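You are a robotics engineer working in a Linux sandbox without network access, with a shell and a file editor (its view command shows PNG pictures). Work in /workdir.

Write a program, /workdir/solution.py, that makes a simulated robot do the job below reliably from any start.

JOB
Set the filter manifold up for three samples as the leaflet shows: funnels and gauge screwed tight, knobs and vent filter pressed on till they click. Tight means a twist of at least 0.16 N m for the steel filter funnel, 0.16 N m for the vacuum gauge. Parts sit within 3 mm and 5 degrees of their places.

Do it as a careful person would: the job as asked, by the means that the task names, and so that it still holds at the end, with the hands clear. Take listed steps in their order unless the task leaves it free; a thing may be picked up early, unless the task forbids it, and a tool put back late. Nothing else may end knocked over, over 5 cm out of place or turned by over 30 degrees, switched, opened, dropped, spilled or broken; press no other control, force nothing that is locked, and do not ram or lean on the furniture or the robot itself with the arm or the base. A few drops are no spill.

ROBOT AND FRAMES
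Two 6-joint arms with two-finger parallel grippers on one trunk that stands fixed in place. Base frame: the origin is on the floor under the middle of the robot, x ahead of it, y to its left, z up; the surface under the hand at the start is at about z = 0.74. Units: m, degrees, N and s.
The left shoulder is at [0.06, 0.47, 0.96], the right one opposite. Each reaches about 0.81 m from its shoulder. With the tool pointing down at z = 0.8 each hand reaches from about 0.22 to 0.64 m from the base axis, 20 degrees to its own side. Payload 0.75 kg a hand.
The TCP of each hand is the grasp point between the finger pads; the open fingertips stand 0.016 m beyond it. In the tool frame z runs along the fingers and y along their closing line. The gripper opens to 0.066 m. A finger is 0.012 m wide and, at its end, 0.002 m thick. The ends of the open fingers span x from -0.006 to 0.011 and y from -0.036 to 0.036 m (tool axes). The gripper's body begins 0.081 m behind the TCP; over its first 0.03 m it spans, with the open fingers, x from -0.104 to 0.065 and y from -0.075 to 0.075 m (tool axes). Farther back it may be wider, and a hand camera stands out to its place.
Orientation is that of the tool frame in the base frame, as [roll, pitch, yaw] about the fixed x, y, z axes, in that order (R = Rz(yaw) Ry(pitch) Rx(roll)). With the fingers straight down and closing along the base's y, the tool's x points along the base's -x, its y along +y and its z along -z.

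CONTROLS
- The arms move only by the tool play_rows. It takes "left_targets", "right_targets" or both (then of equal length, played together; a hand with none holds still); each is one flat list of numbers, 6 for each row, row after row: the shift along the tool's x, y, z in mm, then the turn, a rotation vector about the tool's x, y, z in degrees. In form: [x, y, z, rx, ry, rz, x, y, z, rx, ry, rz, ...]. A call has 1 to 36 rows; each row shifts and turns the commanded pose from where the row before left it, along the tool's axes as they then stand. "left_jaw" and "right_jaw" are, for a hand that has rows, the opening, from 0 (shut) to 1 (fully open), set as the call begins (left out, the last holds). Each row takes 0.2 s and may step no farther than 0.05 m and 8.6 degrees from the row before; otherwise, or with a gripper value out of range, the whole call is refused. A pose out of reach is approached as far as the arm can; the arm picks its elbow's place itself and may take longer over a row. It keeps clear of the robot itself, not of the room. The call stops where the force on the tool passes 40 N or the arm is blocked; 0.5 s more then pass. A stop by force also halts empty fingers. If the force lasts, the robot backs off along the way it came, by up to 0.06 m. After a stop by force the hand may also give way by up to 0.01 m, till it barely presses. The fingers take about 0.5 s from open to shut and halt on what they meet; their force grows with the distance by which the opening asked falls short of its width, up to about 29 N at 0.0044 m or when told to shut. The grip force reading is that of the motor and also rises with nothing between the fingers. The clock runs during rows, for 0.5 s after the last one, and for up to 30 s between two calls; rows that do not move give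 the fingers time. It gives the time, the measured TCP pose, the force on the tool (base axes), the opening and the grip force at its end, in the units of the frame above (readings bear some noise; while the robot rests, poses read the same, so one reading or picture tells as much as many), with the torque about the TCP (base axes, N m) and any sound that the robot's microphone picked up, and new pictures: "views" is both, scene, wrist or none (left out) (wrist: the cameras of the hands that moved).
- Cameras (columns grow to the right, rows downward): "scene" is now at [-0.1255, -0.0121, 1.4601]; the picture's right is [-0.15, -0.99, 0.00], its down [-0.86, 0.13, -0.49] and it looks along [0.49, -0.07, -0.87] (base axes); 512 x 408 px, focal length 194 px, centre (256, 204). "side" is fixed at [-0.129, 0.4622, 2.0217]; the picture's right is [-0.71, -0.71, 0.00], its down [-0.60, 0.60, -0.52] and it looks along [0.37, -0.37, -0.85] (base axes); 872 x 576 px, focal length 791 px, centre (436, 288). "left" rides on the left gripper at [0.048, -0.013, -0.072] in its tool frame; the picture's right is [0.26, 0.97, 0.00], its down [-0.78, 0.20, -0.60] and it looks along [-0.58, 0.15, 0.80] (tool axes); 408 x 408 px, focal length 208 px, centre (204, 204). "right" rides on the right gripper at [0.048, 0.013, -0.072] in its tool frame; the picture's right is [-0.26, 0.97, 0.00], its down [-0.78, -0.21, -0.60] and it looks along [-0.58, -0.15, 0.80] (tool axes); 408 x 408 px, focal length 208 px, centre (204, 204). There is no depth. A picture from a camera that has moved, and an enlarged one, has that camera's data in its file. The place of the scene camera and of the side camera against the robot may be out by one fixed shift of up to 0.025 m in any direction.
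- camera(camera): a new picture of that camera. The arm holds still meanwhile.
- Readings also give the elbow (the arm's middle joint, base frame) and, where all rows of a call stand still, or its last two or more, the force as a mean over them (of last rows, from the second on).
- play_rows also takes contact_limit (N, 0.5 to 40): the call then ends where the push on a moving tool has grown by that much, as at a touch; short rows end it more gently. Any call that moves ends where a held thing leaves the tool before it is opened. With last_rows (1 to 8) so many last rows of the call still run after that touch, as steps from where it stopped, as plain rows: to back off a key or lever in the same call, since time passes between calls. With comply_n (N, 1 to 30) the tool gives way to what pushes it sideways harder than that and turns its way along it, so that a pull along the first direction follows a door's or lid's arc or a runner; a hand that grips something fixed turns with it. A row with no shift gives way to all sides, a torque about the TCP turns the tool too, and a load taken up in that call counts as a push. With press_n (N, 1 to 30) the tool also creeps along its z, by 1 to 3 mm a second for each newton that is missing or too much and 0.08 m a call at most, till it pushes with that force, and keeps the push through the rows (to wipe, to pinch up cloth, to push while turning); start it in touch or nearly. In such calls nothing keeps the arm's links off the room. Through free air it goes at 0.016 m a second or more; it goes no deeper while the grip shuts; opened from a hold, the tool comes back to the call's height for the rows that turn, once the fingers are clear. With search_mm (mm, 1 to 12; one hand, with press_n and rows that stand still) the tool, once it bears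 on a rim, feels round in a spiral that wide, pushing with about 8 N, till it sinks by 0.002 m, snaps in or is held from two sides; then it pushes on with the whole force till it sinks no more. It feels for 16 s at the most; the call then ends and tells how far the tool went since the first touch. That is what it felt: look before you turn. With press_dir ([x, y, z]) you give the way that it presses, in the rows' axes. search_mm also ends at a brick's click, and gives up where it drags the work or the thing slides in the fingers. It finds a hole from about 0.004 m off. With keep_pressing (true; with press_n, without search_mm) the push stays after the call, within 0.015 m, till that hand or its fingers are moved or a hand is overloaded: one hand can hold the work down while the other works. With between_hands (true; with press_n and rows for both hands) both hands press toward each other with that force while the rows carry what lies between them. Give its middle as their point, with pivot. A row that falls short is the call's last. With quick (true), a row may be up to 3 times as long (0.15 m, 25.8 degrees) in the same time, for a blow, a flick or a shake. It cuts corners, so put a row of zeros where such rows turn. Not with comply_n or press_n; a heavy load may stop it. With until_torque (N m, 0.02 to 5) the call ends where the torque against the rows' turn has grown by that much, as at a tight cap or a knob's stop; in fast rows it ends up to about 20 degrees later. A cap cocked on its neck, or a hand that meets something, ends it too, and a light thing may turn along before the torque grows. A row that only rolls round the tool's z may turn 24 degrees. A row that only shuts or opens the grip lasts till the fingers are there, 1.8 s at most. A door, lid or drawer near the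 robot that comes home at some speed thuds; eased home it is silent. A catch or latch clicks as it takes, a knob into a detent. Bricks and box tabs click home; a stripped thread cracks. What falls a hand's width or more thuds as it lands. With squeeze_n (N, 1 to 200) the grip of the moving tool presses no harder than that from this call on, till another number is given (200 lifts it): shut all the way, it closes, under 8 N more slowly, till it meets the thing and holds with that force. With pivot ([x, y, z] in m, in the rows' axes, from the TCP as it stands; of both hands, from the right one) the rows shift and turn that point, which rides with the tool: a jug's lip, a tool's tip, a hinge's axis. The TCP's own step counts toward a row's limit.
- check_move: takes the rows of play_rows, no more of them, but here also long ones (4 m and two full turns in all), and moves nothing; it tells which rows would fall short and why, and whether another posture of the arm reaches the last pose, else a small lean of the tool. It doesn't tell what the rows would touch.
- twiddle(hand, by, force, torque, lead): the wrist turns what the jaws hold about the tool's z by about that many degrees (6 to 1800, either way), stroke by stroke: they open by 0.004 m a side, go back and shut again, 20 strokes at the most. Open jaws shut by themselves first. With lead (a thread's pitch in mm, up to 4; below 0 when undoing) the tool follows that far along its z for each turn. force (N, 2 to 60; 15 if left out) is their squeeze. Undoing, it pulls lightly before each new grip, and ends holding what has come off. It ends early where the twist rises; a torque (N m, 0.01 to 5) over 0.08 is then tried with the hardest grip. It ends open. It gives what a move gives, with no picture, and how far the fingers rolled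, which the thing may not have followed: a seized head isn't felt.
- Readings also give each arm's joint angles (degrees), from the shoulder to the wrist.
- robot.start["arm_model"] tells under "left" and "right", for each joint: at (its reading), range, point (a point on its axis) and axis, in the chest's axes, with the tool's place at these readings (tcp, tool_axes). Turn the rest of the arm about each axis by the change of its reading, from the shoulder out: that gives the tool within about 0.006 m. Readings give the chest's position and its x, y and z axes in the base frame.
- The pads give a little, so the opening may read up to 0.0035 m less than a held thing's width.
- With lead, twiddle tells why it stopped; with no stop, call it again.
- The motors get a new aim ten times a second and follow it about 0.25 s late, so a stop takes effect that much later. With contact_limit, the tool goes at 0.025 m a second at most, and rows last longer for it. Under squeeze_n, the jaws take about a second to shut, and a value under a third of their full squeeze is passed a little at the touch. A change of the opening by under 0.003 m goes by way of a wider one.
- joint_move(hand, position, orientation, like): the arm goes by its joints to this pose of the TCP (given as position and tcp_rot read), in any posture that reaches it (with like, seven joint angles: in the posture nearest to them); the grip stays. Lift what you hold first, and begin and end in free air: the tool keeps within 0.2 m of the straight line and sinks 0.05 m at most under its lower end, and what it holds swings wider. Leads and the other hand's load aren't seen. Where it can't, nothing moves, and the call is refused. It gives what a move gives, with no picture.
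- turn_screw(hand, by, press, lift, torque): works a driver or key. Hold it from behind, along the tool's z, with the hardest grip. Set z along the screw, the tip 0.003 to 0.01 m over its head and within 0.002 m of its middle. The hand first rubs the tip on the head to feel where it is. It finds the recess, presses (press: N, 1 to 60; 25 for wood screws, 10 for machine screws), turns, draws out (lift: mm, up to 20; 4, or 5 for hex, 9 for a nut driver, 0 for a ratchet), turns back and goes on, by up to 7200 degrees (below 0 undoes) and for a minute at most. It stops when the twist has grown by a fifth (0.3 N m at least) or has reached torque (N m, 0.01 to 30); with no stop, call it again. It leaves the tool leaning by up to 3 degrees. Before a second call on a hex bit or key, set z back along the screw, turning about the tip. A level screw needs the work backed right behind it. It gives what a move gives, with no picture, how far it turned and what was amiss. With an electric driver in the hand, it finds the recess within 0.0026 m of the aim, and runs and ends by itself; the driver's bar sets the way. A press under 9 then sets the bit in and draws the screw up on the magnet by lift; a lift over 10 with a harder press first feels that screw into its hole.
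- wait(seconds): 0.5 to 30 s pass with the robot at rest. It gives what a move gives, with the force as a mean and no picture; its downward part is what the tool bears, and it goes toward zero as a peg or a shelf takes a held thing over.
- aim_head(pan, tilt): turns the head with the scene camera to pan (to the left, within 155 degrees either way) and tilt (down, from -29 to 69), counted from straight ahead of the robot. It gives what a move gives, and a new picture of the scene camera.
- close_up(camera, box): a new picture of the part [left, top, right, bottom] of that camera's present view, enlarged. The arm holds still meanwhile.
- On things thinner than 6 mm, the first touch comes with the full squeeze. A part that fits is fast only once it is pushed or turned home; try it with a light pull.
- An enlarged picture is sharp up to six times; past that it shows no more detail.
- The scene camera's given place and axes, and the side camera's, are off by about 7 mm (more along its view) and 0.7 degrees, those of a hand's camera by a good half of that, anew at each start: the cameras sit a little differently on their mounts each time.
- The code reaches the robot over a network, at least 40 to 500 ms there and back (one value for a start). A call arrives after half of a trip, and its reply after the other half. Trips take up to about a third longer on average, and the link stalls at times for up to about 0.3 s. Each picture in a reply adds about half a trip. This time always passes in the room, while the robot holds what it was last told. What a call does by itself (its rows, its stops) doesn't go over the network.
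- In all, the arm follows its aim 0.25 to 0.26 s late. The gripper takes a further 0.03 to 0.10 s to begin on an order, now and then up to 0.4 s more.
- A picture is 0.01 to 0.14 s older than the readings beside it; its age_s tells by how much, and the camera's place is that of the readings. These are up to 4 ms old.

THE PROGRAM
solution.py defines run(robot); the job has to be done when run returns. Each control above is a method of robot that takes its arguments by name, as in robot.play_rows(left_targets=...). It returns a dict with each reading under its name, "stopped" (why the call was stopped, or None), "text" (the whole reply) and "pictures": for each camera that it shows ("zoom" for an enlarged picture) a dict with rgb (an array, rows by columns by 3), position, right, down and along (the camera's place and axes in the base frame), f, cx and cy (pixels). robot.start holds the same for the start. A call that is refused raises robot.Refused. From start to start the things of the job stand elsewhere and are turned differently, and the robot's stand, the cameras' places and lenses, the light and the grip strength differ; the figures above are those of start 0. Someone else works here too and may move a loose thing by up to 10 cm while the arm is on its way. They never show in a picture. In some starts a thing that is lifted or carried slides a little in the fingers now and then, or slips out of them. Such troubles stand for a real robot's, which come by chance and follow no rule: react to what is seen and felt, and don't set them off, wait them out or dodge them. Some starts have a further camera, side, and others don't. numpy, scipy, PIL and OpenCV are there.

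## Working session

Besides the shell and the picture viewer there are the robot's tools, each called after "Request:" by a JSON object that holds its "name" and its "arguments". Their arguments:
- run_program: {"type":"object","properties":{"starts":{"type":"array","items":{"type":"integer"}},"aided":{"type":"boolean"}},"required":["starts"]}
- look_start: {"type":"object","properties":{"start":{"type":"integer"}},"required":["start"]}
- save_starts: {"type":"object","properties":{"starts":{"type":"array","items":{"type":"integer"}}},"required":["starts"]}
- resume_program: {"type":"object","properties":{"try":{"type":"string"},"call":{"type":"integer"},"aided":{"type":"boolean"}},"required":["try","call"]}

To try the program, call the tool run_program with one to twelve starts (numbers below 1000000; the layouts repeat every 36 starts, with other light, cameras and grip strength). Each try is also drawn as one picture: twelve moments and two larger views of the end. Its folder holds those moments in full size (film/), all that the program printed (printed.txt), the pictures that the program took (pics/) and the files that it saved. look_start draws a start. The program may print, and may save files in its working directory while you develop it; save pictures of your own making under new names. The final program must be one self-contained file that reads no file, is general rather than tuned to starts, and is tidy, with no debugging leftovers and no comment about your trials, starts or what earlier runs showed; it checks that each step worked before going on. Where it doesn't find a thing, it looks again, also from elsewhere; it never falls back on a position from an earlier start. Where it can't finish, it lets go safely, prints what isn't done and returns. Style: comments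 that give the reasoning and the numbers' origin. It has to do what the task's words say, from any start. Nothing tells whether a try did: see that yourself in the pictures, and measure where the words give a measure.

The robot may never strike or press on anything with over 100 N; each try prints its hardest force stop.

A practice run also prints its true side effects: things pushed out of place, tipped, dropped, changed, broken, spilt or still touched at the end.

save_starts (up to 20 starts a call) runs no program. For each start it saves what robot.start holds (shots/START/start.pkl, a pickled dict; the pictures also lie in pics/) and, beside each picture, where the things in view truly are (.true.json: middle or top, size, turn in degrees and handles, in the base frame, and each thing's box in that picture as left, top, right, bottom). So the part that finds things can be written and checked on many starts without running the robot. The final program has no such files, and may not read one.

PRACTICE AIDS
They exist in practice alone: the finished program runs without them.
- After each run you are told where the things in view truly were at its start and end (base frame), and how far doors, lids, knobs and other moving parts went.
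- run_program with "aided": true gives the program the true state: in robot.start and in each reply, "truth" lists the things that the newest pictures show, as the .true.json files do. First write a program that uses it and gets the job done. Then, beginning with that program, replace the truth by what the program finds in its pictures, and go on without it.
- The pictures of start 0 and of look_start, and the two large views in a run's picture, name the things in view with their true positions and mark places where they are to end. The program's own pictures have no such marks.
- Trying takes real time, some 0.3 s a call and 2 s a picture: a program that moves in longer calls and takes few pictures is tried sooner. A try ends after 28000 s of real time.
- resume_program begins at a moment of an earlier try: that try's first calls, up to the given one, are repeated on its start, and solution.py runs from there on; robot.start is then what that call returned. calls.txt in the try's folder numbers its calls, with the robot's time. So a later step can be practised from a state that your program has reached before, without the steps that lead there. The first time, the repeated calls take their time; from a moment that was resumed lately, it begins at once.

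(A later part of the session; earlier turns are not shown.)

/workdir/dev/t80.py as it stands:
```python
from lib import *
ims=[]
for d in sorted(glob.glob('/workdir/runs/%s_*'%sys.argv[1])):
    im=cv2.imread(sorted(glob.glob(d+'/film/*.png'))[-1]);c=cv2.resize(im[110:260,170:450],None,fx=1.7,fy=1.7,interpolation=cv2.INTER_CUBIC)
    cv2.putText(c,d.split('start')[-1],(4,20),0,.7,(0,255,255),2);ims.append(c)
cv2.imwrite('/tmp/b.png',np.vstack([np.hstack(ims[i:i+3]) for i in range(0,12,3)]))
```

Request:
{"name": "run_program", "arguments": {"starts": [1008,1009,1010,1011,1012,1013,1014,1015,1016,1017,1018,1019]}}

```text
start 1008: the program ran to its end; ended at 1431 s after 573 calls; force stops 0; side effects: none; picture: runs/035_start1008/film.png
truly, at the start (base frame, m): steel filter support middle [0.275, 0.211, 0.746], turned -34.0 degrees; green membrane holder middle [0.662, 0.197, 0.745], turned -72.0 degrees; red seal ring middle [0.367, -0.732, 0.745], turned 32.0 degrees; funnel lid middle [0.607, -0.482, 0.753], turned 47.0 degrees; steel filter support middle [0.481, 0.147, 0.746], turned 177.0 degrees; green membrane holder middle [0.4, 0.077, 0.745], turned 55.0 degrees; red seal ring middle [0.495, -0.544, 0.745], turned -91.0 degrees; funnel lid middle [0.405, -0.517, 0.753], turned -106.0 degrees; steel filter support middle [0.307, 0.084, 0.746], turned 161.0 degrees; green membrane holder middle [0.394, 0.323, 0.745], turned -69.0 degrees; red seal ring middle [0.311, -0.456, 0.745], turned -10.0 degrees; funnel lid middle [0.59, -0.621, 0.753], turned 6.0 degrees; steel filter funnel middle [0.572, 0.067, 0.786], turned -180.0 degrees; yellow valve knob middle [0.461, -0.697, 0.749], turned 86.0 degrees; steel filter funnel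 middle [0.57, -0.108, 0.786], turned -124.0 degrees; yellow valve knob middle [0.332, -0.374, 0.749], turned -93.0 degrees
truly, at the end (base frame, m): steel filter support middle [0.434, -0.2, 0.813], turned -108.0 degrees; green membrane holder middle [0.435, -0.295, 0.821], turned -105.0 degrees; red seal ring middle [0.435, -0.104, 0.828], turned 136.0 degrees; funnel lid middle [0.435, -0.104, 0.897], turned 46.0 degrees; steel filter support middle [0.435, -0.295, 0.813], turned -123.0 degrees; green membrane holder middle [0.434, -0.2, 0.821], turned -95.0 degrees; red seal ring middle [0.435, -0.294, 0.828], turned 14.0 degrees; funnel lid middle [0.435, -0.294, 0.897], turned -91.0 degrees; steel filter support middle [0.435, -0.104, 0.813], turned 161.0 degrees; green membrane holder middle [0.435, -0.105, 0.821], turned -55.0 degrees; red seal ring middle [0.434, -0.2, 0.828], turned -11.0 degrees; funnel lid middle [0.434, -0.2, 0.897], turned 21.0 degrees; steel filter funnel middle [0.435, -0.295, 0.844], turned 165.0 degrees; yellow valve knob middle [0.379, -0.105, 0.789], turned -64.0 degrees; steel filter funnel middle [0.435, -0.105, 0.844], turned 176.0 degrees; yellow valve knob middle [0.379, -0.295, 0.789], turned -64.0 degrees
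The manifold is set up for three samples.

start 1009: the program ran to its end; ended at 1466 s after 589 calls; force stops 0; side effects: none; picture: runs/035_start1009/film.png
truly, at the start (base frame, m): steel filter support middle [0.257, -0.172, 0.746], turned -3.0 degrees; green membrane holder middle [0.272, 0.288, 0.745], turned -177.0 degrees; red seal ring middle [0.359, -0.567, 0.745], turned 33.0 degrees; funnel lid middle [0.547, -0.478, 0.753], turned -71.0 degrees; steel filter support middle [0.279, 0.118, 0.746], turned 97.0 degrees; green membrane holder middle [0.272, 0.197, 0.745], turned -86.0 degrees; red seal ring middle [0.232, -0.695, 0.745], turned 12.0 degrees; funnel lid middle [0.586, -0.735, 0.753], turned 93.0 degrees; steel filter support middle [0.597, 0.085, 0.746], turned 17.0 degrees; green membrane holder middle [0.557, -0.013, 0.745], turned 148.0 degrees; red seal ring middle [0.467, -0.608, 0.745], turned 122.0 degrees; funnel lid middle [0.275, -0.522, 0.753], turned 74.0 degrees; steel filter funnel middle [0.367, 0.345, 0.786], turned -22.0 degrees; yellow valve knob middle [0.396, -0.644, 0.749], turned 43.0 degrees; steel filter funnel middle [0.289, -0.06, 0.786], turned 123.0 degrees; yellow valve knob middle [0.407, -0.459, 0.749], turned -122.0 degrees
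truly, at the end (base frame, m): steel filter support middle [0.436, -0.199, 0.813], turned -33.0 degrees; green membrane holder middle [0.436, -0.199, 0.821], turned 109.0 degrees; red seal ring middle [0.436, -0.105, 0.828], turned 107.0 degrees; funnel lid middle [0.435, -0.2, 0.897], turned 21.0 degrees; steel filter support middle [0.435, -0.104, 0.813], turned 68.0 degrees; green membrane holder middle [0.436, -0.104, 0.821], turned -90.0 degrees; red seal ring middle [0.436, -0.294, 0.828], turned -131.0 degrees; funnel lid middle [0.436, -0.294, 0.897], turned -132.0 degrees; steel filter support middle [0.435, -0.294, 0.813], turned 3.0 degrees; green membrane holder middle [0.436, -0.294, 0.821], turned -47.0 degrees; red seal ring middle [0.436, -0.199, 0.828], turned 138.0 degrees; funnel lid middle [0.435, -0.104, 0.897], turned 89.0 degrees; steel filter funnel middle [0.435, -0.295, 0.844], turned -52.0 degrees; yellow valve knob middle [0.379, -0.105, 0.789], turned -121.0 degrees; steel filter funnel middle [0.435, -0.105, 0.844], turned 48.0 degrees; yellow valve knob middle [0.379, -0.295, 0.789], turned 177.0 degrees
Setback: the right hand was stopped: stopped in row 24 (right hand): the held thing left the tool; the commanded pose is now the measured one.
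Setback: the right hand was stopped: stopped in row 11 (right hand): the held thing left the tool; the commanded pose is now the measured one.
The manifold is set up for three samples.

start 1010: the program ran to its end; ended at 1404 s after 509 calls; force stops 0; side effects: none; picture: runs/035_start1010/film.png
truly, at the start (base frame, m): steel filter support middle [0.274, 0.002, 0.746], turned -164.0 degrees; green membrane holder middle [0.562, -0.186, 0.745], turned 83.0 degrees; red seal ring middle [0.32, -0.532, 0.745], turned -37.0 degrees; funnel lid middle [0.59, -0.581, 0.753], turned 10.0 degrees; steel filter support middle [0.325, -0.125, 0.746], turned 97.0 degrees; green membrane holder middle [0.599, 0.049, 0.745], turned -32.0 degrees; red seal ring middle [0.416, -0.543, 0.745], turned -146.0 degrees; funnel lid middle [0.564, -0.366, 0.753], turned 157.0 degrees; steel filter support middle [0.323, 0.105, 0.746], turned -59.0 degrees; green membrane holder middle [0.378, 0.233, 0.745], turned 52.0 degrees; red seal ring middle [0.338, -0.742, 0.745], turned -161.0 degrees; funnel lid middle [0.34, -0.628, 0.753], turned -164.0 degrees; steel filter funnel middle [0.447, 0.054, 0.786], turned 81.0 degrees; yellow valve knob middle [0.508, -0.779, 0.749], turned 85.0 degrees; steel filter funnel middle [0.593, -0.064, 0.786], turned 141.0 degrees; yellow valve knob middle [0.318, -0.309, 0.749], turned 132.0 degrees
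truly, at the end (base frame, m): steel filter support middle [0.434, -0.155, 0.813], turned -103.0 degrees; green membrane holder middle [0.435, -0.155, 0.821], turned -156.0 degrees; red seal ring middle [0.436, -0.25, 0.828], turned 9.0 degrees; funnel lid middle [0.435, -0.25, 0.897], turned 26.0 degrees; steel filter support middle [0.435, -0.25, 0.813], turned -67.0 degrees; green membrane holder middle [0.435, -0.345, 0.821], turned -61.0 degrees; red seal ring middle [0.436, -0.345, 0.828], turned -102.0 degrees; funnel lid middle [0.435, -0.345, 0.897], turned -157.0 degrees; steel filter support middle [0.435, -0.345, 0.813], turned -58.0 degrees; green membrane holder middle [0.435, -0.25, 0.821], turned 98.0 degrees; red seal ring middle [0.435, -0.155, 0.828], turned -55.0 degrees; funnel lid middle [0.435, -0.155, 0.897], turned -133.0 degrees; steel filter funnel middle [0.435, -0.155, 0.844], turned 7.0 degrees; yellow valve knob middle [0.379, -0.155, 0.789], turned -63.0 degrees; steel filter funnel middle [0.435, -0.345, 0.844], turned -174.0 degrees; yellow valve knob middle [0.379, -0.345, 0.789], turned 73.0 degrees
The manifold is set up for three samples.

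start 1011: the program ran to its end; ended at 1488 s after 594 calls; force stops 0; side effects: none; picture: runs/035_start1011/film.png
truly, at the start (base frame, m): steel filter support middle [0.286, -0.119, 0.746], turned -68.0 degrees; green membrane holder middle [0.515, 0.178, 0.745], turned -1.0 degrees; red seal ring middle [0.291, -0.419, 0.745], turned 135.0 degrees; funnel lid middle [0.367, -0.594, 0.753], turned -17.0 degrees; steel filter support middle [0.35, 0.246, 0.746], turned 77.0 degrees; green membrane holder middle [0.312, 0.075, 0.745], turned -122.0 degrees; red seal ring middle [0.563, -0.593, 0.745], turned -139.0 degrees; funnel lid middle [0.562, -0.414, 0.753], turned 170.0 degrees; steel filter support middle [0.395, 0.056, 0.746], turned 20.0 degrees; green membrane holder middle [0.337, 0.333, 0.745], turned 71.0 degrees; red seal ring middle [0.281, -0.505, 0.745], turned 9.0 degrees; funnel lid middle [0.69, -0.496, 0.753], turned 65.0 degrees; steel filter funnel middle [0.567, -0.142, 0.786], turned -47.0 degrees; yellow valve knob middle [0.5, -0.499, 0.749], turned -128.0 degrees; steel filter funnel middle [0.567, 0.054, 0.786], turned -129.0 degrees; yellow valve knob middle [0.403, -0.758, 0.749], turned 103.0 degrees
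truly, at the end (base frame, m): steel filter support middle [0.435, -0.104, 0.813], turned -99.0 degrees; green membrane holder middle [0.434, -0.295, 0.821], turned -91.0 degrees; red seal ring middle [0.435, -0.199, 0.828], turned 89.0 degrees; funnel lid middle [0.435, -0.199, 0.897], turned 13.0 degrees; steel filter support middle [0.435, -0.199, 0.813], turned -13.0 degrees; green membrane holder middle [0.436, -0.104, 0.821], turned -122.0 degrees; red seal ring middle [0.436, -0.104, 0.828], turned -65.0 degrees; funnel lid middle [0.435, -0.104, 0.897], turned 170.0 degrees; steel filter support middle [0.435, -0.295, 0.813], turned 19.0 degrees; green membrane holder middle [0.435, -0.2, 0.821], turned -34.0 degrees; red seal ring middle [0.434, -0.295, 0.828], turned 114.0 degrees; funnel lid middle [0.435, -0.295, 0.897], turned 50.0 degrees; steel filter funnel middle [0.435, -0.105, 0.844], turned -107.0 degrees; yellow valve knob middle [0.379, -0.2, 0.789], turned -129.0 degrees; steel filter funnel middle [0.435, -0.295, 0.844], turned 20.0 degrees; yellow valve knob middle [0.379, -0.105, 0.789], turned -32.0 degrees
Setback: the filter support is not where it was.
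Setback: the filter support does not sit right.
The manifold is set up for three samples.

start 1012: the program ran to its end; ended at 1593 s after 629 calls; force stops 0; side effects: none; picture: runs/035_start1012/film.png
truly, at the start (base frame, m): steel filter support middle [0.244, 0.321, 0.746], turned -65.0 degrees; green membrane holder middle [0.32, 0.279, 0.745], turned -94.0 degrees; red seal ring middle [0.24, -0.304, 0.745], turned -42.0 degrees; funnel lid middle [0.342, -0.571, 0.753], turned -114.0 degrees; steel filter support middle [0.328, 0.049, 0.746], turned -101.0 degrees; green membrane holder middle [0.265, -0.049, 0.745], turned 88.0 degrees; red seal ring middle [0.423, -0.586, 0.745], turned -98.0 degrees; funnel lid middle [0.355, -0.679, 0.753], turned -150.0 degrees; steel filter support middle [0.346, 0.197, 0.746], turned 149.0 degrees; green membrane holder middle [0.411, 0.127, 0.745], turned -173.0 degrees; red seal ring middle [0.511, -0.589, 0.745], turned 112.0 degrees; funnel lid middle [0.278, -0.772, 0.753], turned 150.0 degrees; steel filter funnel middle [0.438, 0.313, 0.786], turned -131.0 degrees; yellow valve knob middle [0.279, -0.188, 0.749], turned -143.0 degrees; steel filter funnel middle [0.507, 0.086, 0.786], turned 40.0 degrees; yellow valve knob middle [0.535, -0.499, 0.749], turned 7.0 degrees
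truly, at the end (base frame, m): steel filter support middle [0.386, -0.345, 0.813], turned 10.0 degrees; green membrane holder middle [0.385, -0.25, 0.821], turned 131.0 degrees; red seal ring middle [0.386, -0.344, 0.828], turned -132.0 degrees; funnel lid middle [0.384, -0.155, 0.897], turned -99.0 degrees; steel filter support middle [0.385, -0.155, 0.813], turned -146.0 degrees; green membrane holder middle [0.385, -0.155, 0.821], turned 117.0 degrees; red seal ring middle [0.386, -0.154, 0.828], turned -23.0 degrees; funnel lid middle [0.385, -0.25, 0.897], turned -121.0 degrees; steel filter support middle [0.385, -0.25, 0.813], turned 29.0 degrees; green membrane holder middle [0.386, -0.345, 0.821], turned 126.0 degrees; red seal ring middle [0.385, -0.25, 0.828], turned -129.0 degrees; funnel lid middle [0.385, -0.345, 0.897], turned -151.0 degrees; steel filter funnel middle [0.385, -0.155, 0.844], turned 124.0 degrees; yellow valve knob middle [0.329, -0.155, 0.789], turned -8.0 degrees; steel filter funnel middle [0.385, -0.25, 0.844], turned 10.0 degrees; yellow valve knob middle [0.329, -0.25, 0.789], turned 113.0 degrees
The manifold is set up for three samples.

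start 1013: the program ran to its end; ended at 1380 s after 540 calls; force stops 0; side effects: none; picture: runs/035_start1013/film.png
truly, at the start (base frame, m): steel filter support middle [0.369, 0.294, 0.746], turned -14.0 degrees; green membrane holder middle [0.617, -0.062, 0.745], turned 108.0 degrees; red seal ring middle [0.606, -0.373, 0.745], turned 131.0 degrees; funnel lid middle [0.533, -0.747, 0.753], turned 97.0 degrees; steel filter support middle [0.391, 0.135, 0.746], turned 143.0 degrees; green membrane holder middle [0.34, -0.128, 0.745], turned -132.0 degrees; red seal ring middle [0.615, -0.581, 0.745], turned -164.0 degrees; funnel lid middle [0.694, -0.73, 0.753], turned 90.0 degrees; steel filter support middle [0.344, -0.034, 0.746], turned 101.0 degrees; green membrane holder middle [0.535, 0.241, 0.745], turned 52.0 degrees; red seal ring middle [0.437, -0.672, 0.745], turned 169.0 degrees; funnel lid middle [0.377, -0.536, 0.753], turned 166.0 degrees; steel filter funnel middle [0.485, 0.016, 0.786], turned 11.0 degrees; yellow valve knob middle [0.35, -0.465, 0.749], turned 164.0 degrees; steel filter funnel middle [0.693, 0.124, 0.786], turned 91.0 degrees; yellow valve knob middle [0.353, -0.662, 0.749], turned -48.0 degrees
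truly, at the end (base frame, m): steel filter support middle [0.485, -0.249, 0.813], turned -119.0 degrees; green membrane holder middle [0.485, -0.345, 0.821], turned 152.0 degrees; red seal ring middle [0.486, -0.345, 0.828], turned -33.0 degrees; funnel lid middle [0.485, -0.155, 0.897], turned 127.0 degrees; steel filter support middle [0.485, -0.345, 0.813], turned -143.0 degrees; green membrane holder middle [0.484, -0.155, 0.821], turned 167.0 degrees; red seal ring middle [0.485, -0.249, 0.828], turned -135.0 degrees; funnel lid middle [0.485, -0.346, 0.897], turned 134.0 degrees; steel filter support middle [0.485, -0.155, 0.813], turned 41.0 degrees; red seal ring middle [0.485, -0.154, 0.828], turned -102.0 degrees; funnel lid middle [0.486, -0.25, 0.897], turned -180.0 degrees; steel filter funnel middle [0.485, -0.25, 0.844], turned -20.0 degrees; yellow valve knob middle [0.429, -0.25, 0.789], turned -121.0 degrees; steel filter funnel middle [0.485, -0.345, 0.844], turned 92.0 degrees; yellow valve knob middle [0.429, -0.155, 0.789], turned 162.0 degrees; steel filter funnel middle [0.485, -0.155, 0.844], turned -165.0 degrees
The manifold is set up for three samples.

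start 1014: the program ran to its end; ended at 1296 s after 537 calls; force stops 0; side effects: none; picture: runs/035_start1014/film.png
truly, at the start (base frame, m): steel filter support middle [0.319, 0.126, 0.746], turned 180.0 degrees; green membrane holder middle [0.249, 0.234, 0.745], turned 124.0 degrees; red seal ring middle [0.293, -0.765, 0.745], turned -141.0 degrees; funnel lid middle [0.503, -0.413, 0.753], turned 106.0 degrees; steel filter support middle [0.326, 0.041, 0.746], turned -58.0 degrees; green membrane holder middle [0.518, 0.057, 0.745], turned -93.0 degrees; red seal ring middle [0.546, -0.541, 0.745], turned 175.0 degrees; funnel lid middle [0.348, -0.681, 0.753], turned 58.0 degrees; steel filter support middle [0.243, 0.126, 0.746], turned 108.0 degrees; green membrane holder middle [0.418, 0.1, 0.745], turned -118.0 degrees; red seal ring middle [0.597, -0.668, 0.745], turned -161.0 degrees; funnel lid middle [0.361, -0.546, 0.753], turned -118.0 degrees; steel filter funnel middle [0.554, -0.043, 0.786], turned -85.0 degrees; yellow valve knob middle [0.191, -0.742, 0.749], turned -70.0 degrees; steel filter funnel middle [0.254, -0.149, 0.786], turned -30.0 degrees; yellow valve knob middle [0.216, -0.569, 0.749], turned 59.0 degrees
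truly, at the end (base frame, m): steel filter support middle [0.385, -0.25, 0.813], turned 29.0 degrees; green membrane holder middle [0.385, -0.345, 0.821], turned 154.0 degrees; red seal ring middle [0.386, -0.344, 0.828], turned 24.0 degrees; funnel lid middle [0.385, -0.345, 0.897], turned 31.0 degrees; steel filter support middle [0.385, -0.155, 0.813], turned -58.0 degrees; green membrane holder middle [0.385, -0.25, 0.821], turned 162.0 degrees; red seal ring middle [0.385, -0.249, 0.828], turned -169.0 degrees; funnel lid middle [0.385, -0.25, 0.897], turned 88.0 degrees; steel filter support middle [0.385, -0.345, 0.813], turned -162.0 degrees; green membrane holder middle [0.385, -0.155, 0.821], turned 167.0 degrees; red seal ring middle [0.385, -0.154, 0.828], turned -86.0 degrees; funnel lid middle [0.385, -0.155, 0.897], turned -104.0 degrees; steel filter funnel middle [0.385, -0.345, 0.844], turned -40.0 degrees; yellow valve knob middle [0.329, -0.155, 0.789], turned 170.0 degrees; steel filter funnel middle [0.385, -0.155, 0.844], turned -90.0 degrees; yellow valve knob middle [0.329, -0.345, 0.789], turned -120.0 degrees
The manifold is set up for three samples.

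start 1015: the program ran to its end; ended at 1582 s after 562 calls; force stops 0; side effects: none; picture: runs/035_start1015/film.png
truly, at the start (base frame, m): steel filter support middle [0.318, 0.192, 0.746], turned 14.0 degrees; green membrane holder middle [0.293, -0.156, 0.745], turned 105.0 degrees; red seal ring middle [0.318, -0.435, 0.745], turned -118.0 degrees; funnel lid middle [0.407, -0.624, 0.753], turned -112.0 degrees; steel filter support middle [0.469, 0.133, 0.746], turned 60.0 degrees; green membrane holder middle [0.565, -0.161, 0.745], turned 16.0 degrees; red seal ring middle [0.619, -0.47, 0.745], turned 114.0 degrees; funnel lid middle [0.595, -0.313, 0.753], turned -146.0 degrees; steel filter support middle [0.282, 0.061, 0.746], turned -92.0 degrees; green membrane holder middle [0.467, 0.218, 0.745], turned 38.0 degrees; red seal ring middle [0.516, -0.555, 0.745], turned 26.0 degrees; funnel lid middle [0.385, -0.723, 0.753], turned 53.0 degrees; steel filter funnel middle [0.564, 0.108, 0.786], turned 114.0 degrees; yellow valve knob middle [0.635, -0.64, 0.749], turned -48.0 degrees; steel filter funnel middle [0.556, 0.215, 0.786], turned -11.0 degrees; yellow valve knob middle [0.261, -0.553, 0.749], turned -166.0 degrees
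truly, at the end (base frame, m): steel filter support middle [0.435, -0.295, 0.813], turned -121.0 degrees; green membrane holder middle [0.435, -0.105, 0.821], turned 150.0 degrees; red seal ring middle [0.435, -0.294, 0.828], turned -28.0 degrees; funnel lid middle [0.436, -0.105, 0.897], turned -82.0 degrees; steel filter support middle [0.435, -0.2, 0.813], turned 135.0 degrees; green membrane holder middle [0.435, -0.201, 0.821], turned 106.0 degrees; red seal ring middle [0.436, -0.105, 0.828], turned 174.0 degrees; funnel lid middle [0.435, -0.295, 0.897], turned 64.0 degrees; steel filter support middle [0.435, -0.105, 0.813], turned -77.0 degrees; green membrane holder middle [0.435, -0.295, 0.821], turned -22.0 degrees; red seal ring middle [0.435, -0.201, 0.828], turned 41.0 degrees; funnel lid middle [0.435, -0.2, 0.897], turned 98.0 degrees; steel filter funnel middle [0.435, -0.295, 0.844], turned 114.0 degrees; yellow valve knob middle [0.379, -0.2, 0.789], turned -32.0 degrees; steel filter funnel middle [0.435, -0.105, 0.844], turned -100.0 degrees; yellow valve knob middle [0.379, -0.295, 0.789], turned -167.0 degrees
The manifold is set up for three samples.

start 1016: the program ran to its end; ended at 1424 s after 568 calls; force stops 0; side effects: none; picture: runs/035_start1016/film.png
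truly, at the start (base frame, m): steel filter support middle [0.484, 0.137, 0.746], turned -145.0 degrees; green membrane holder middle [0.396, 0.272, 0.745], turned 102.0 degrees; red seal ring middle [0.294, -0.432, 0.745], turned -43.0 degrees; funnel lid middle [0.499, -0.808, 0.753], turned -32.0 degrees; steel filter support middle [0.288, -0.019, 0.746], turned 7.0 degrees; green membrane holder middle [0.558, 0.063, 0.745], turned 14.0 degrees; red seal ring middle [0.506, -0.58, 0.745], turned -66.0 degrees; funnel lid middle [0.359, -0.637, 0.753], turned -77.0 degrees; steel filter support middle [0.526, 0.219, 0.746], turned 52.0 degrees; green membrane holder middle [0.255, 0.095, 0.745], turned 113.0 degrees; red seal ring middle [0.299, -0.78, 0.745], turned 152.0 degrees; funnel lid middle [0.686, -0.609, 0.753], turned 130.0 degrees; steel filter funnel middle [0.345, 0.119, 0.786], turned 177.0 degrees; yellow valve knob middle [0.279, -0.535, 0.749], turned -40.0 degrees; steel filter funnel middle [0.615, -0.067, 0.786], turned 17.0 degrees; yellow valve knob middle [0.408, -0.744, 0.749], turned -121.0 degrees
truly, at the end (base frame, m): steel filter support middle [0.435, -0.25, 0.813], turned 141.0 degrees; green membrane holder middle [0.435, -0.155, 0.821], turned 102.0 degrees; red seal ring middle [0.435, -0.345, 0.828], turned 62.0 degrees; funnel lid middle [0.435, -0.251, 0.897], turned -2.0 degrees; steel filter support middle [0.434, -0.155, 0.813], turned 37.0 degrees; green membrane holder middle [0.435, -0.25, 0.821], turned -106.0 degrees; red seal ring middle [0.435, -0.155, 0.828], turned 9.0 degrees; funnel lid middle [0.435, -0.155, 0.897], turned -47.0 degrees; steel filter support middle [0.436, -0.345, 0.813], turned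 -8.0 degrees; green membrane holder middle [0.435, -0.345, 0.821], turned -7.0 degrees; red seal ring middle [0.436, -0.25, 0.828], turned -164.0 degrees; funnel lid middle [0.435, -0.345, 0.897], turned -110.0 degrees; steel filter funnel middle [0.435, -0.155, 0.844], turned 102.0 degrees; yellow valve knob middle [0.379, -0.25, 0.789], turned -40.0 degrees; steel filter funnel middle [0.435, -0.345, 0.844], turned 62.0 degrees; yellow valve knob middle [0.379, -0.155, 0.789], turned 88.0 degrees
The manifold is set up for three samples.

start 1017: the program ran to its end; ended at 1471 s after 573 calls; force stops 0; side effects: none; picture: runs/035_start1017/film.png
truly, at the start (base frame, m): steel filter support middle [0.573, -0.047, 0.746], turned -5.0 degrees; green membrane holder middle [0.279, -0.257, 0.745], turned 146.0 degrees; red seal ring middle [0.423, -0.691, 0.745], turned -63.0 degrees; funnel lid middle [0.566, -0.299, 0.753], turned -34.0 degrees; steel filter support middle [0.336, 0.154, 0.746], turned 72.0 degrees; green membrane holder middle [0.603, 0.089, 0.745], turned 6.0 degrees; red seal ring middle [0.684, -0.637, 0.745], turned 6.0 degrees; funnel lid middle [0.514, -0.543, 0.753], turned 173.0 degrees; steel filter support middle [0.269, 0.133, 0.746], turned -84.0 degrees; green membrane holder middle [0.525, 0.23, 0.745], turned 11.0 degrees; red seal ring middle [0.38, -0.517, 0.745], turned 20.0 degrees; funnel lid middle [0.434, -0.786, 0.753], turned 20.0 degrees; steel filter funnel middle [0.352, 0.038, 0.786], turned -91.0 degrees; yellow valve knob middle [0.269, -0.578, 0.749], turned 27.0 degrees; steel filter funnel middle [0.477, 0.113, 0.786], turned -6.0 degrees; yellow valve knob middle [0.354,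 -0.705, 0.749], turned 88.0 degrees
truly, at the end (base frame, m): steel filter support middle [0.435, -0.345, 0.813], turned -81.0 degrees; green membrane holder middle [0.435, -0.154, 0.821], turned 161.0 degrees; red seal ring middle [0.436, -0.154, 0.828], turned 42.0 degrees; funnel lid middle [0.435, -0.345, 0.897], turned -110.0 degrees; steel filter support middle [0.435, -0.25, 0.813], turned -63.0 degrees; green membrane holder middle [0.435, -0.344, 0.821], turned -84.0 degrees; red seal ring middle [0.435, -0.345, 0.828], turned 81.0 degrees; funnel lid middle [0.435, -0.155, 0.897], turned 174.0 degrees; steel filter support middle [0.435, -0.155, 0.813], turned 111.0 degrees; green membrane holder middle [0.435, -0.25, 0.821], turned 10.0 degrees; red seal ring middle [0.435, -0.25, 0.828], turned 125.0 degrees; funnel lid middle [0.435, -0.25, 0.897], turned 50.0 degrees; steel filter funnel middle [0.435, -0.155, 0.844], turned 134.0 degrees; yellow valve knob middle [0.379, -0.345, 0.789], turned 26.0 degrees; steel filter funnel middle [0.435, -0.345, 0.844], turned -21.0 degrees; yellow valve knob middle [0.379, -0.25, 0.789], turned 101.0 degrees
Setback: the funnel is not where it was.
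The manifold is set up for three samples.

start 1018: the program ran to its end; ended at 1500 s after 562 calls; force stops 0; side effects: none; picture: runs/035_start1018/film.png
truly, at the start (base frame, m): steel filter support middle [0.284, 0.002, 0.746], turned 26.0 degrees; green membrane holder middle [0.285, -0.076, 0.745], turned 174.0 degrees; red seal ring middle [0.567, -0.32, 0.745], turned 115.0 degrees; funnel lid middle [0.558, -0.431, 0.753], turned 147.0 degrees; steel filter support middle [0.35, 0.212, 0.746], turned -11.0 degrees; green membrane holder middle [0.465, 0.022, 0.745], turned 109.0 degrees; red seal ring middle [0.29, -0.467, 0.745], turned -17.0 degrees; funnel lid middle [0.327, -0.823, 0.753], turned 94.0 degrees; steel filter support middle [0.33, 0.328, 0.746], turned -62.0 degrees; green membrane holder middle [0.614, 0.009, 0.745], turned -80.0 degrees; red seal ring middle [0.599, -0.623, 0.745], turned 122.0 degrees; funnel lid middle [0.504, -0.693, 0.753], turned -133.0 degrees; steel filter funnel middle [0.465, 0.099, 0.786], turned -90.0 degrees; yellow valve knob middle [0.514, -0.516, 0.749], turned -97.0 degrees; steel filter funnel middle [0.595, -0.112, 0.786], turned 8.0 degrees; yellow valve knob middle [0.25, -0.678, 0.749], turned -133.0 degrees
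truly, at the end (base frame, m): steel filter support middle [0.435, -0.155, 0.813], turned -19.0 degrees; green membrane holder middle [0.435, -0.155, 0.821], turned 173.0 degrees; red seal ring middle [0.435, -0.345, 0.828], turned 39.0 degrees; funnel lid middle [0.435, -0.345, 0.897], turned 58.0 degrees; steel filter support middle [0.435, -0.25, 0.813], turned -12.0 degrees; green membrane holder middle [0.436, -0.25, 0.821], turned 64.0 degrees; red seal ring middle [0.435, -0.25, 0.828], turned -17.0 degrees; funnel lid middle [0.435, -0.154, 0.897], turned 139.0 degrees; steel filter support middle [0.435, -0.344, 0.813], turned -47.0 degrees; green membrane holder middle [0.435, -0.345, 0.821], turned -34.0 degrees; red seal ring middle [0.435, -0.155, 0.828], turned -163.0 degrees; funnel lid middle [0.435, -0.249, 0.897], turned -103.0 degrees; steel filter funnel middle [0.435, -0.155, 0.844], turned -165.0 degrees; yellow valve knob middle [0.379, -0.25, 0.789], turned -67.0 degrees; steel filter funnel middle [0.435, -0.345, 0.844], turned 53.0 degrees; yellow valve knob middle [0.379, -0.155, 0.789], turned 93.0 degrees
Setback: the vacuum gauge is not where it was.
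The manifold is set up for three samples.

start 1019: the program ran to its end; ended at 1585 s after 586 calls; force stops 0; side effects: none; picture: runs/035_start1019/film.png
truly, at the start (base frame, m): steel filter support middle [0.349, -0.074, 0.746], turned -22.0 degrees; green membrane holder middle [0.502, 0.129, 0.745], turned 17.0 degrees; red seal ring middle [0.544, -0.549, 0.745], turned -133.0 degrees; funnel lid middle [0.61, -0.378, 0.753], turned 117.0 degrees; steel filter support middle [0.362, 0.061, 0.746], turned -133.0 degrees; green membrane holder middle [0.661, 0.182, 0.745], turned -161.0 degrees; red seal ring middle [0.323, -0.451, 0.745], turned -52.0 degrees; funnel lid middle [0.402, -0.802, 0.753], turned -33.0 degrees; steel filter support middle [0.369, 0.181, 0.746], turned 30.0 degrees; green membrane holder middle [0.62, -0.06, 0.745], turned 118.0 degrees; red seal ring middle [0.337, -0.521, 0.745], turned -5.0 degrees; funnel lid middle [0.426, -0.609, 0.753], turned -113.0 degrees; steel filter funnel middle [0.458, 0.015, 0.786], turned -122.0 degrees; yellow valve knob middle [0.477, -0.758, 0.749], turned -38.0 degrees; steel filter funnel middle [0.588, 0.038, 0.786], turned -151.0 degrees; yellow valve knob middle [0.522, -0.683, 0.749], turned 176.0 degrees
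truly, at the end (base frame, m): steel filter support middle [0.485, -0.154, 0.813], turned 128.0 degrees; green membrane holder middle [0.486, -0.25, 0.821], turned -178.0 degrees; red seal ring middle [0.486, -0.154, 0.828], turned -58.0 degrees; funnel lid middle [0.486, -0.345, 0.897], turned 177.0 degrees; steel filter support middle [0.486, -0.25, 0.813], turned -148.0 degrees; green membrane holder middle [0.486, -0.154, 0.821], turned 100.0 degrees; red seal ring middle [0.485, -0.344, 0.828], turned 22.0 degrees; funnel lid middle [0.484, -0.155, 0.897], turned 11.0 degrees; steel filter support middle [0.485, -0.344, 0.813], turned -15.0 degrees; green membrane holder middle [0.485, -0.344, 0.821], turned -140.0 degrees; red seal ring middle [0.487, -0.249, 0.828], turned 55.0 degrees; funnel lid middle [0.485, -0.249, 0.897], turned -99.0 degrees; steel filter funnel middle [0.485, -0.25, 0.844], turned -152.0 degrees; yellow valve knob middle [0.429, -0.345, 0.789], turned -39.0 degrees; steel filter funnel middle [0.485, -0.345, 0.844], turned -136.0 degrees; yellow valve knob middle [0.429, -0.155, 0.789], turned 25.0 degrees
Setback: the left hand was stopped: stopped in row 22 (left hand): the held thing left the tool; the commanded pose is now the measured one.
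Setback: the right hand was stopped: stopped in row 20 (right hand): the held thing left the tool; the commanded pose is now the measured one.
Setback: the right hand was stopped: stopped in row 11 (right hand): the held thing left the tool; the commanded pose is now the measured one.
The manifold is set up for three samples.
```

```bash
cd /workdir/dev && python t80.py 035 && timeout 560 python t81.py 035
```

```text
1008 kno 0.4 -0.4 1d | kno 0.7 -3.6 3d | kno 0.3 -0.3 1d | gau 0.2 +0.1 1d | ven 0.4 +0.5 3d | fun 0.9 +2.9 1d | fun 0.6 +0.1 1d | fun 1.1 -0.1 1d
1009 kno 0.1 +0.9 1d | kno 0.2 +0.1 1d | kno 0.2 -0.1 2d | gau 0.4 +0.2 1d | ven 0.2 +0.0 2d | fun - | fun 0.3 +0.1 0d | fun 0.2 +0.0 0d
1010 kno 0.1 -0.0 1d | kno 0.1 +0.1 3d | kno 0.1 -0.1 1d | gau 0.5 +0.1 1d | ven 0.2 +0.3 1d | fun 0.4 +2.2 0d | fun 0.2 +0.1 0d | fun 0.2 -0.0 0d
1011 kno 0.2 +0.4 1d | kno 0.1 +0.5 1d | kno 0.2 -0.1 2d | gau 0.4 +0.1 2d | ven 0.1 +0.3 2d | fun 0.3 +2.2 0d | fun 0.2 -0.0 0d | fun 0.1 -0.0 0d
1012 kno 0.2 -0.2 1d | kno 0.2 -0.5 1d | kno 0.1 -0.4 1d | gau 0.3 +0.3 1d | ven 0.1 +0.0 1d | fun 0.3 +0.8 1d | fun 0.2 +0.1 0d | fun 0.2 -0.0 0d
1013 kno 0.3 -0.7 2d | kno 0.1 -1.1 0d | kno 0.2 -0.4 1d | gau 0.3 +0.1 1d | ven 0.1 -0.1 0d | fun 0.4 +1.5 0d | fun 0.1 +0.1 0d | fun 0.2 +0.0 0d
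1015 kno 0.2 +0.8 1d | kno 0.1 +0.1 0d | kno 0.3 -0.1 2d | gau 0.6 +0.2 2d | ven 0.2 +0.1 3d | fun 0.4 +2.9 1d | fun 0.2 +0.2 0d | fun 0.2 -0.0 0d
1014 kno 0.2 -0.5 2d | kno 0.1 -0.8 1d | kno 0.2 -0.4 1d | gau 0.2 +0.0 1d | ven 0.1 +0.0 1d | fun 0.3 +1.1 1d | fun 0.1 +0.1 0d | fun 0.1 -0.0 0d
1016 kno 0.1 -0.4 1d | kno 0.2 -0.6 1d | kno 0.1 -0.4 0d | gau 0.3 +0.2 1d | ven 0.1 +0.1 0d | fun 0.5 +1.8 1d | fun 0.2 +0.1 1d | fun 0.3 +0.0 0d
1017 kno 0.1 -0.1 1d | kno 0.1 -0.1 2d | kno 0.2 -0.2 2d | gau 0.4 +0.4 2d | ven 0.2 +0.1 1d | fun 0.4 +1.3 1d | fun 0.2 +0.1 0d | fun 0.1 -0.0 0d
1019 kno 0.2 +0.4 1d | kno 0.2 +0.3 1d | kno 0.3 +0.1 2d | gau 0.4 +0.4 2d | ven 0.1 +0.3 1d | fun - | fun 0.5 +0.1 1d | fun 0.6 -0.1 1d
1018 kno 0.3 -0.6 2d | kno 0.2 -0.9 2d | kno 0.2 -0.5 2d | gau 0.2 +0.1 1d | ven 0.1 +0.0 1d | fun 0.6 -0.5 1d | fun 0.3 +0.1 1d | fun 0.2 +0.1 0d
```

View /tmp/b.png

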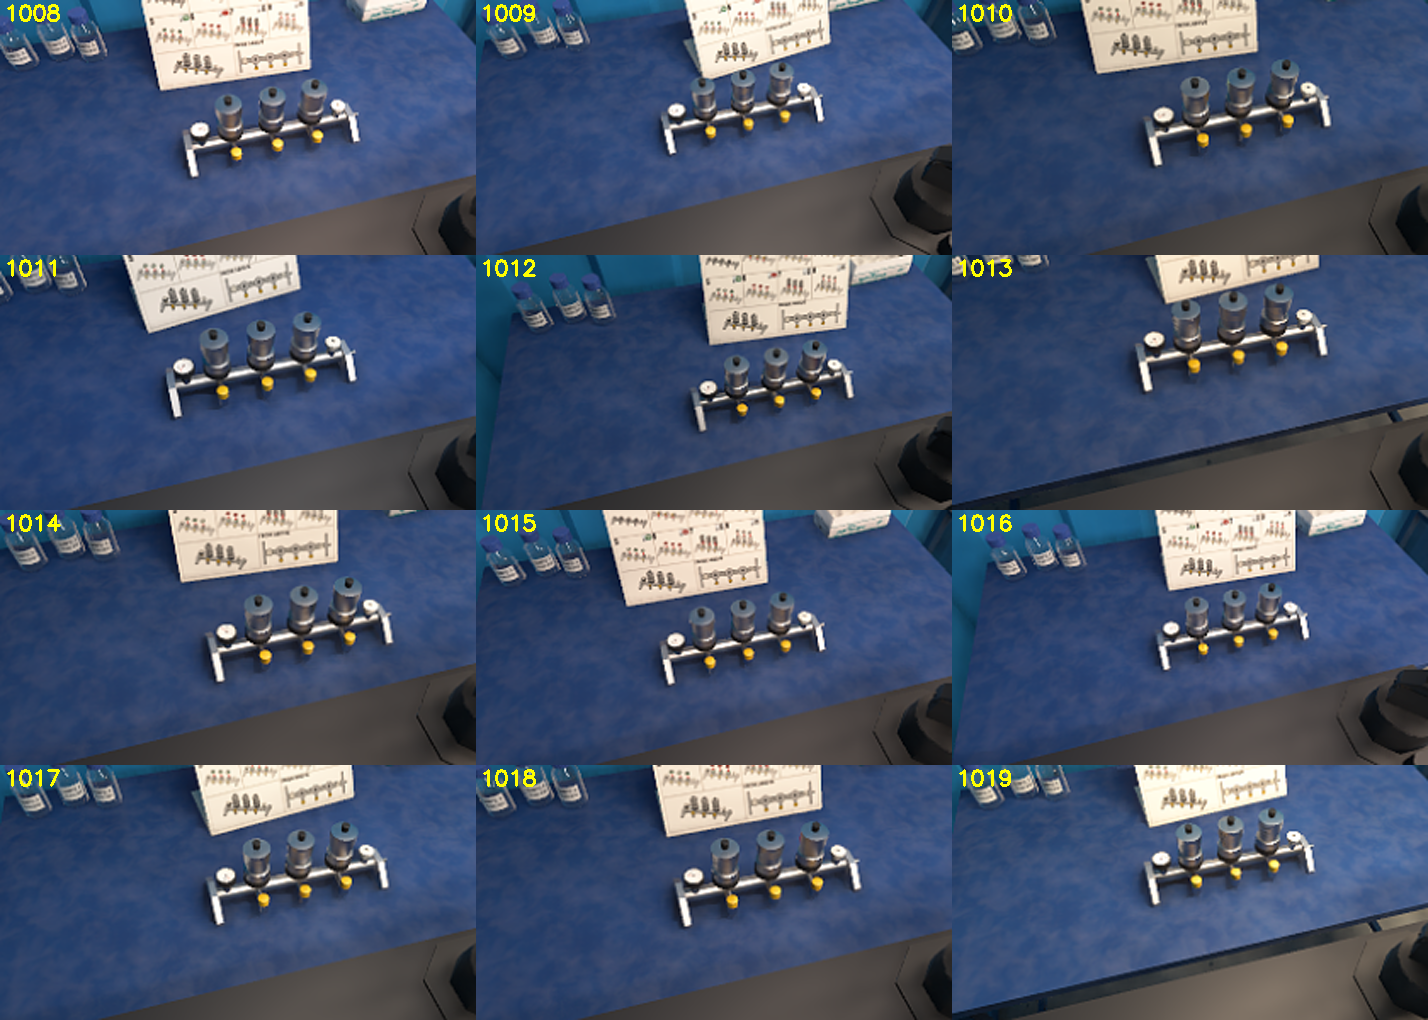

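```bash
cd /workdir && cmp solution.py /tmp/final_v2.py && echo same; wc -l solution.py; ls
```

```text
same
1909 solution.py
build.sh
dev
p.sh
pics
res.sh
runs
s.sh
shots
solution.py
src
start0
v
```

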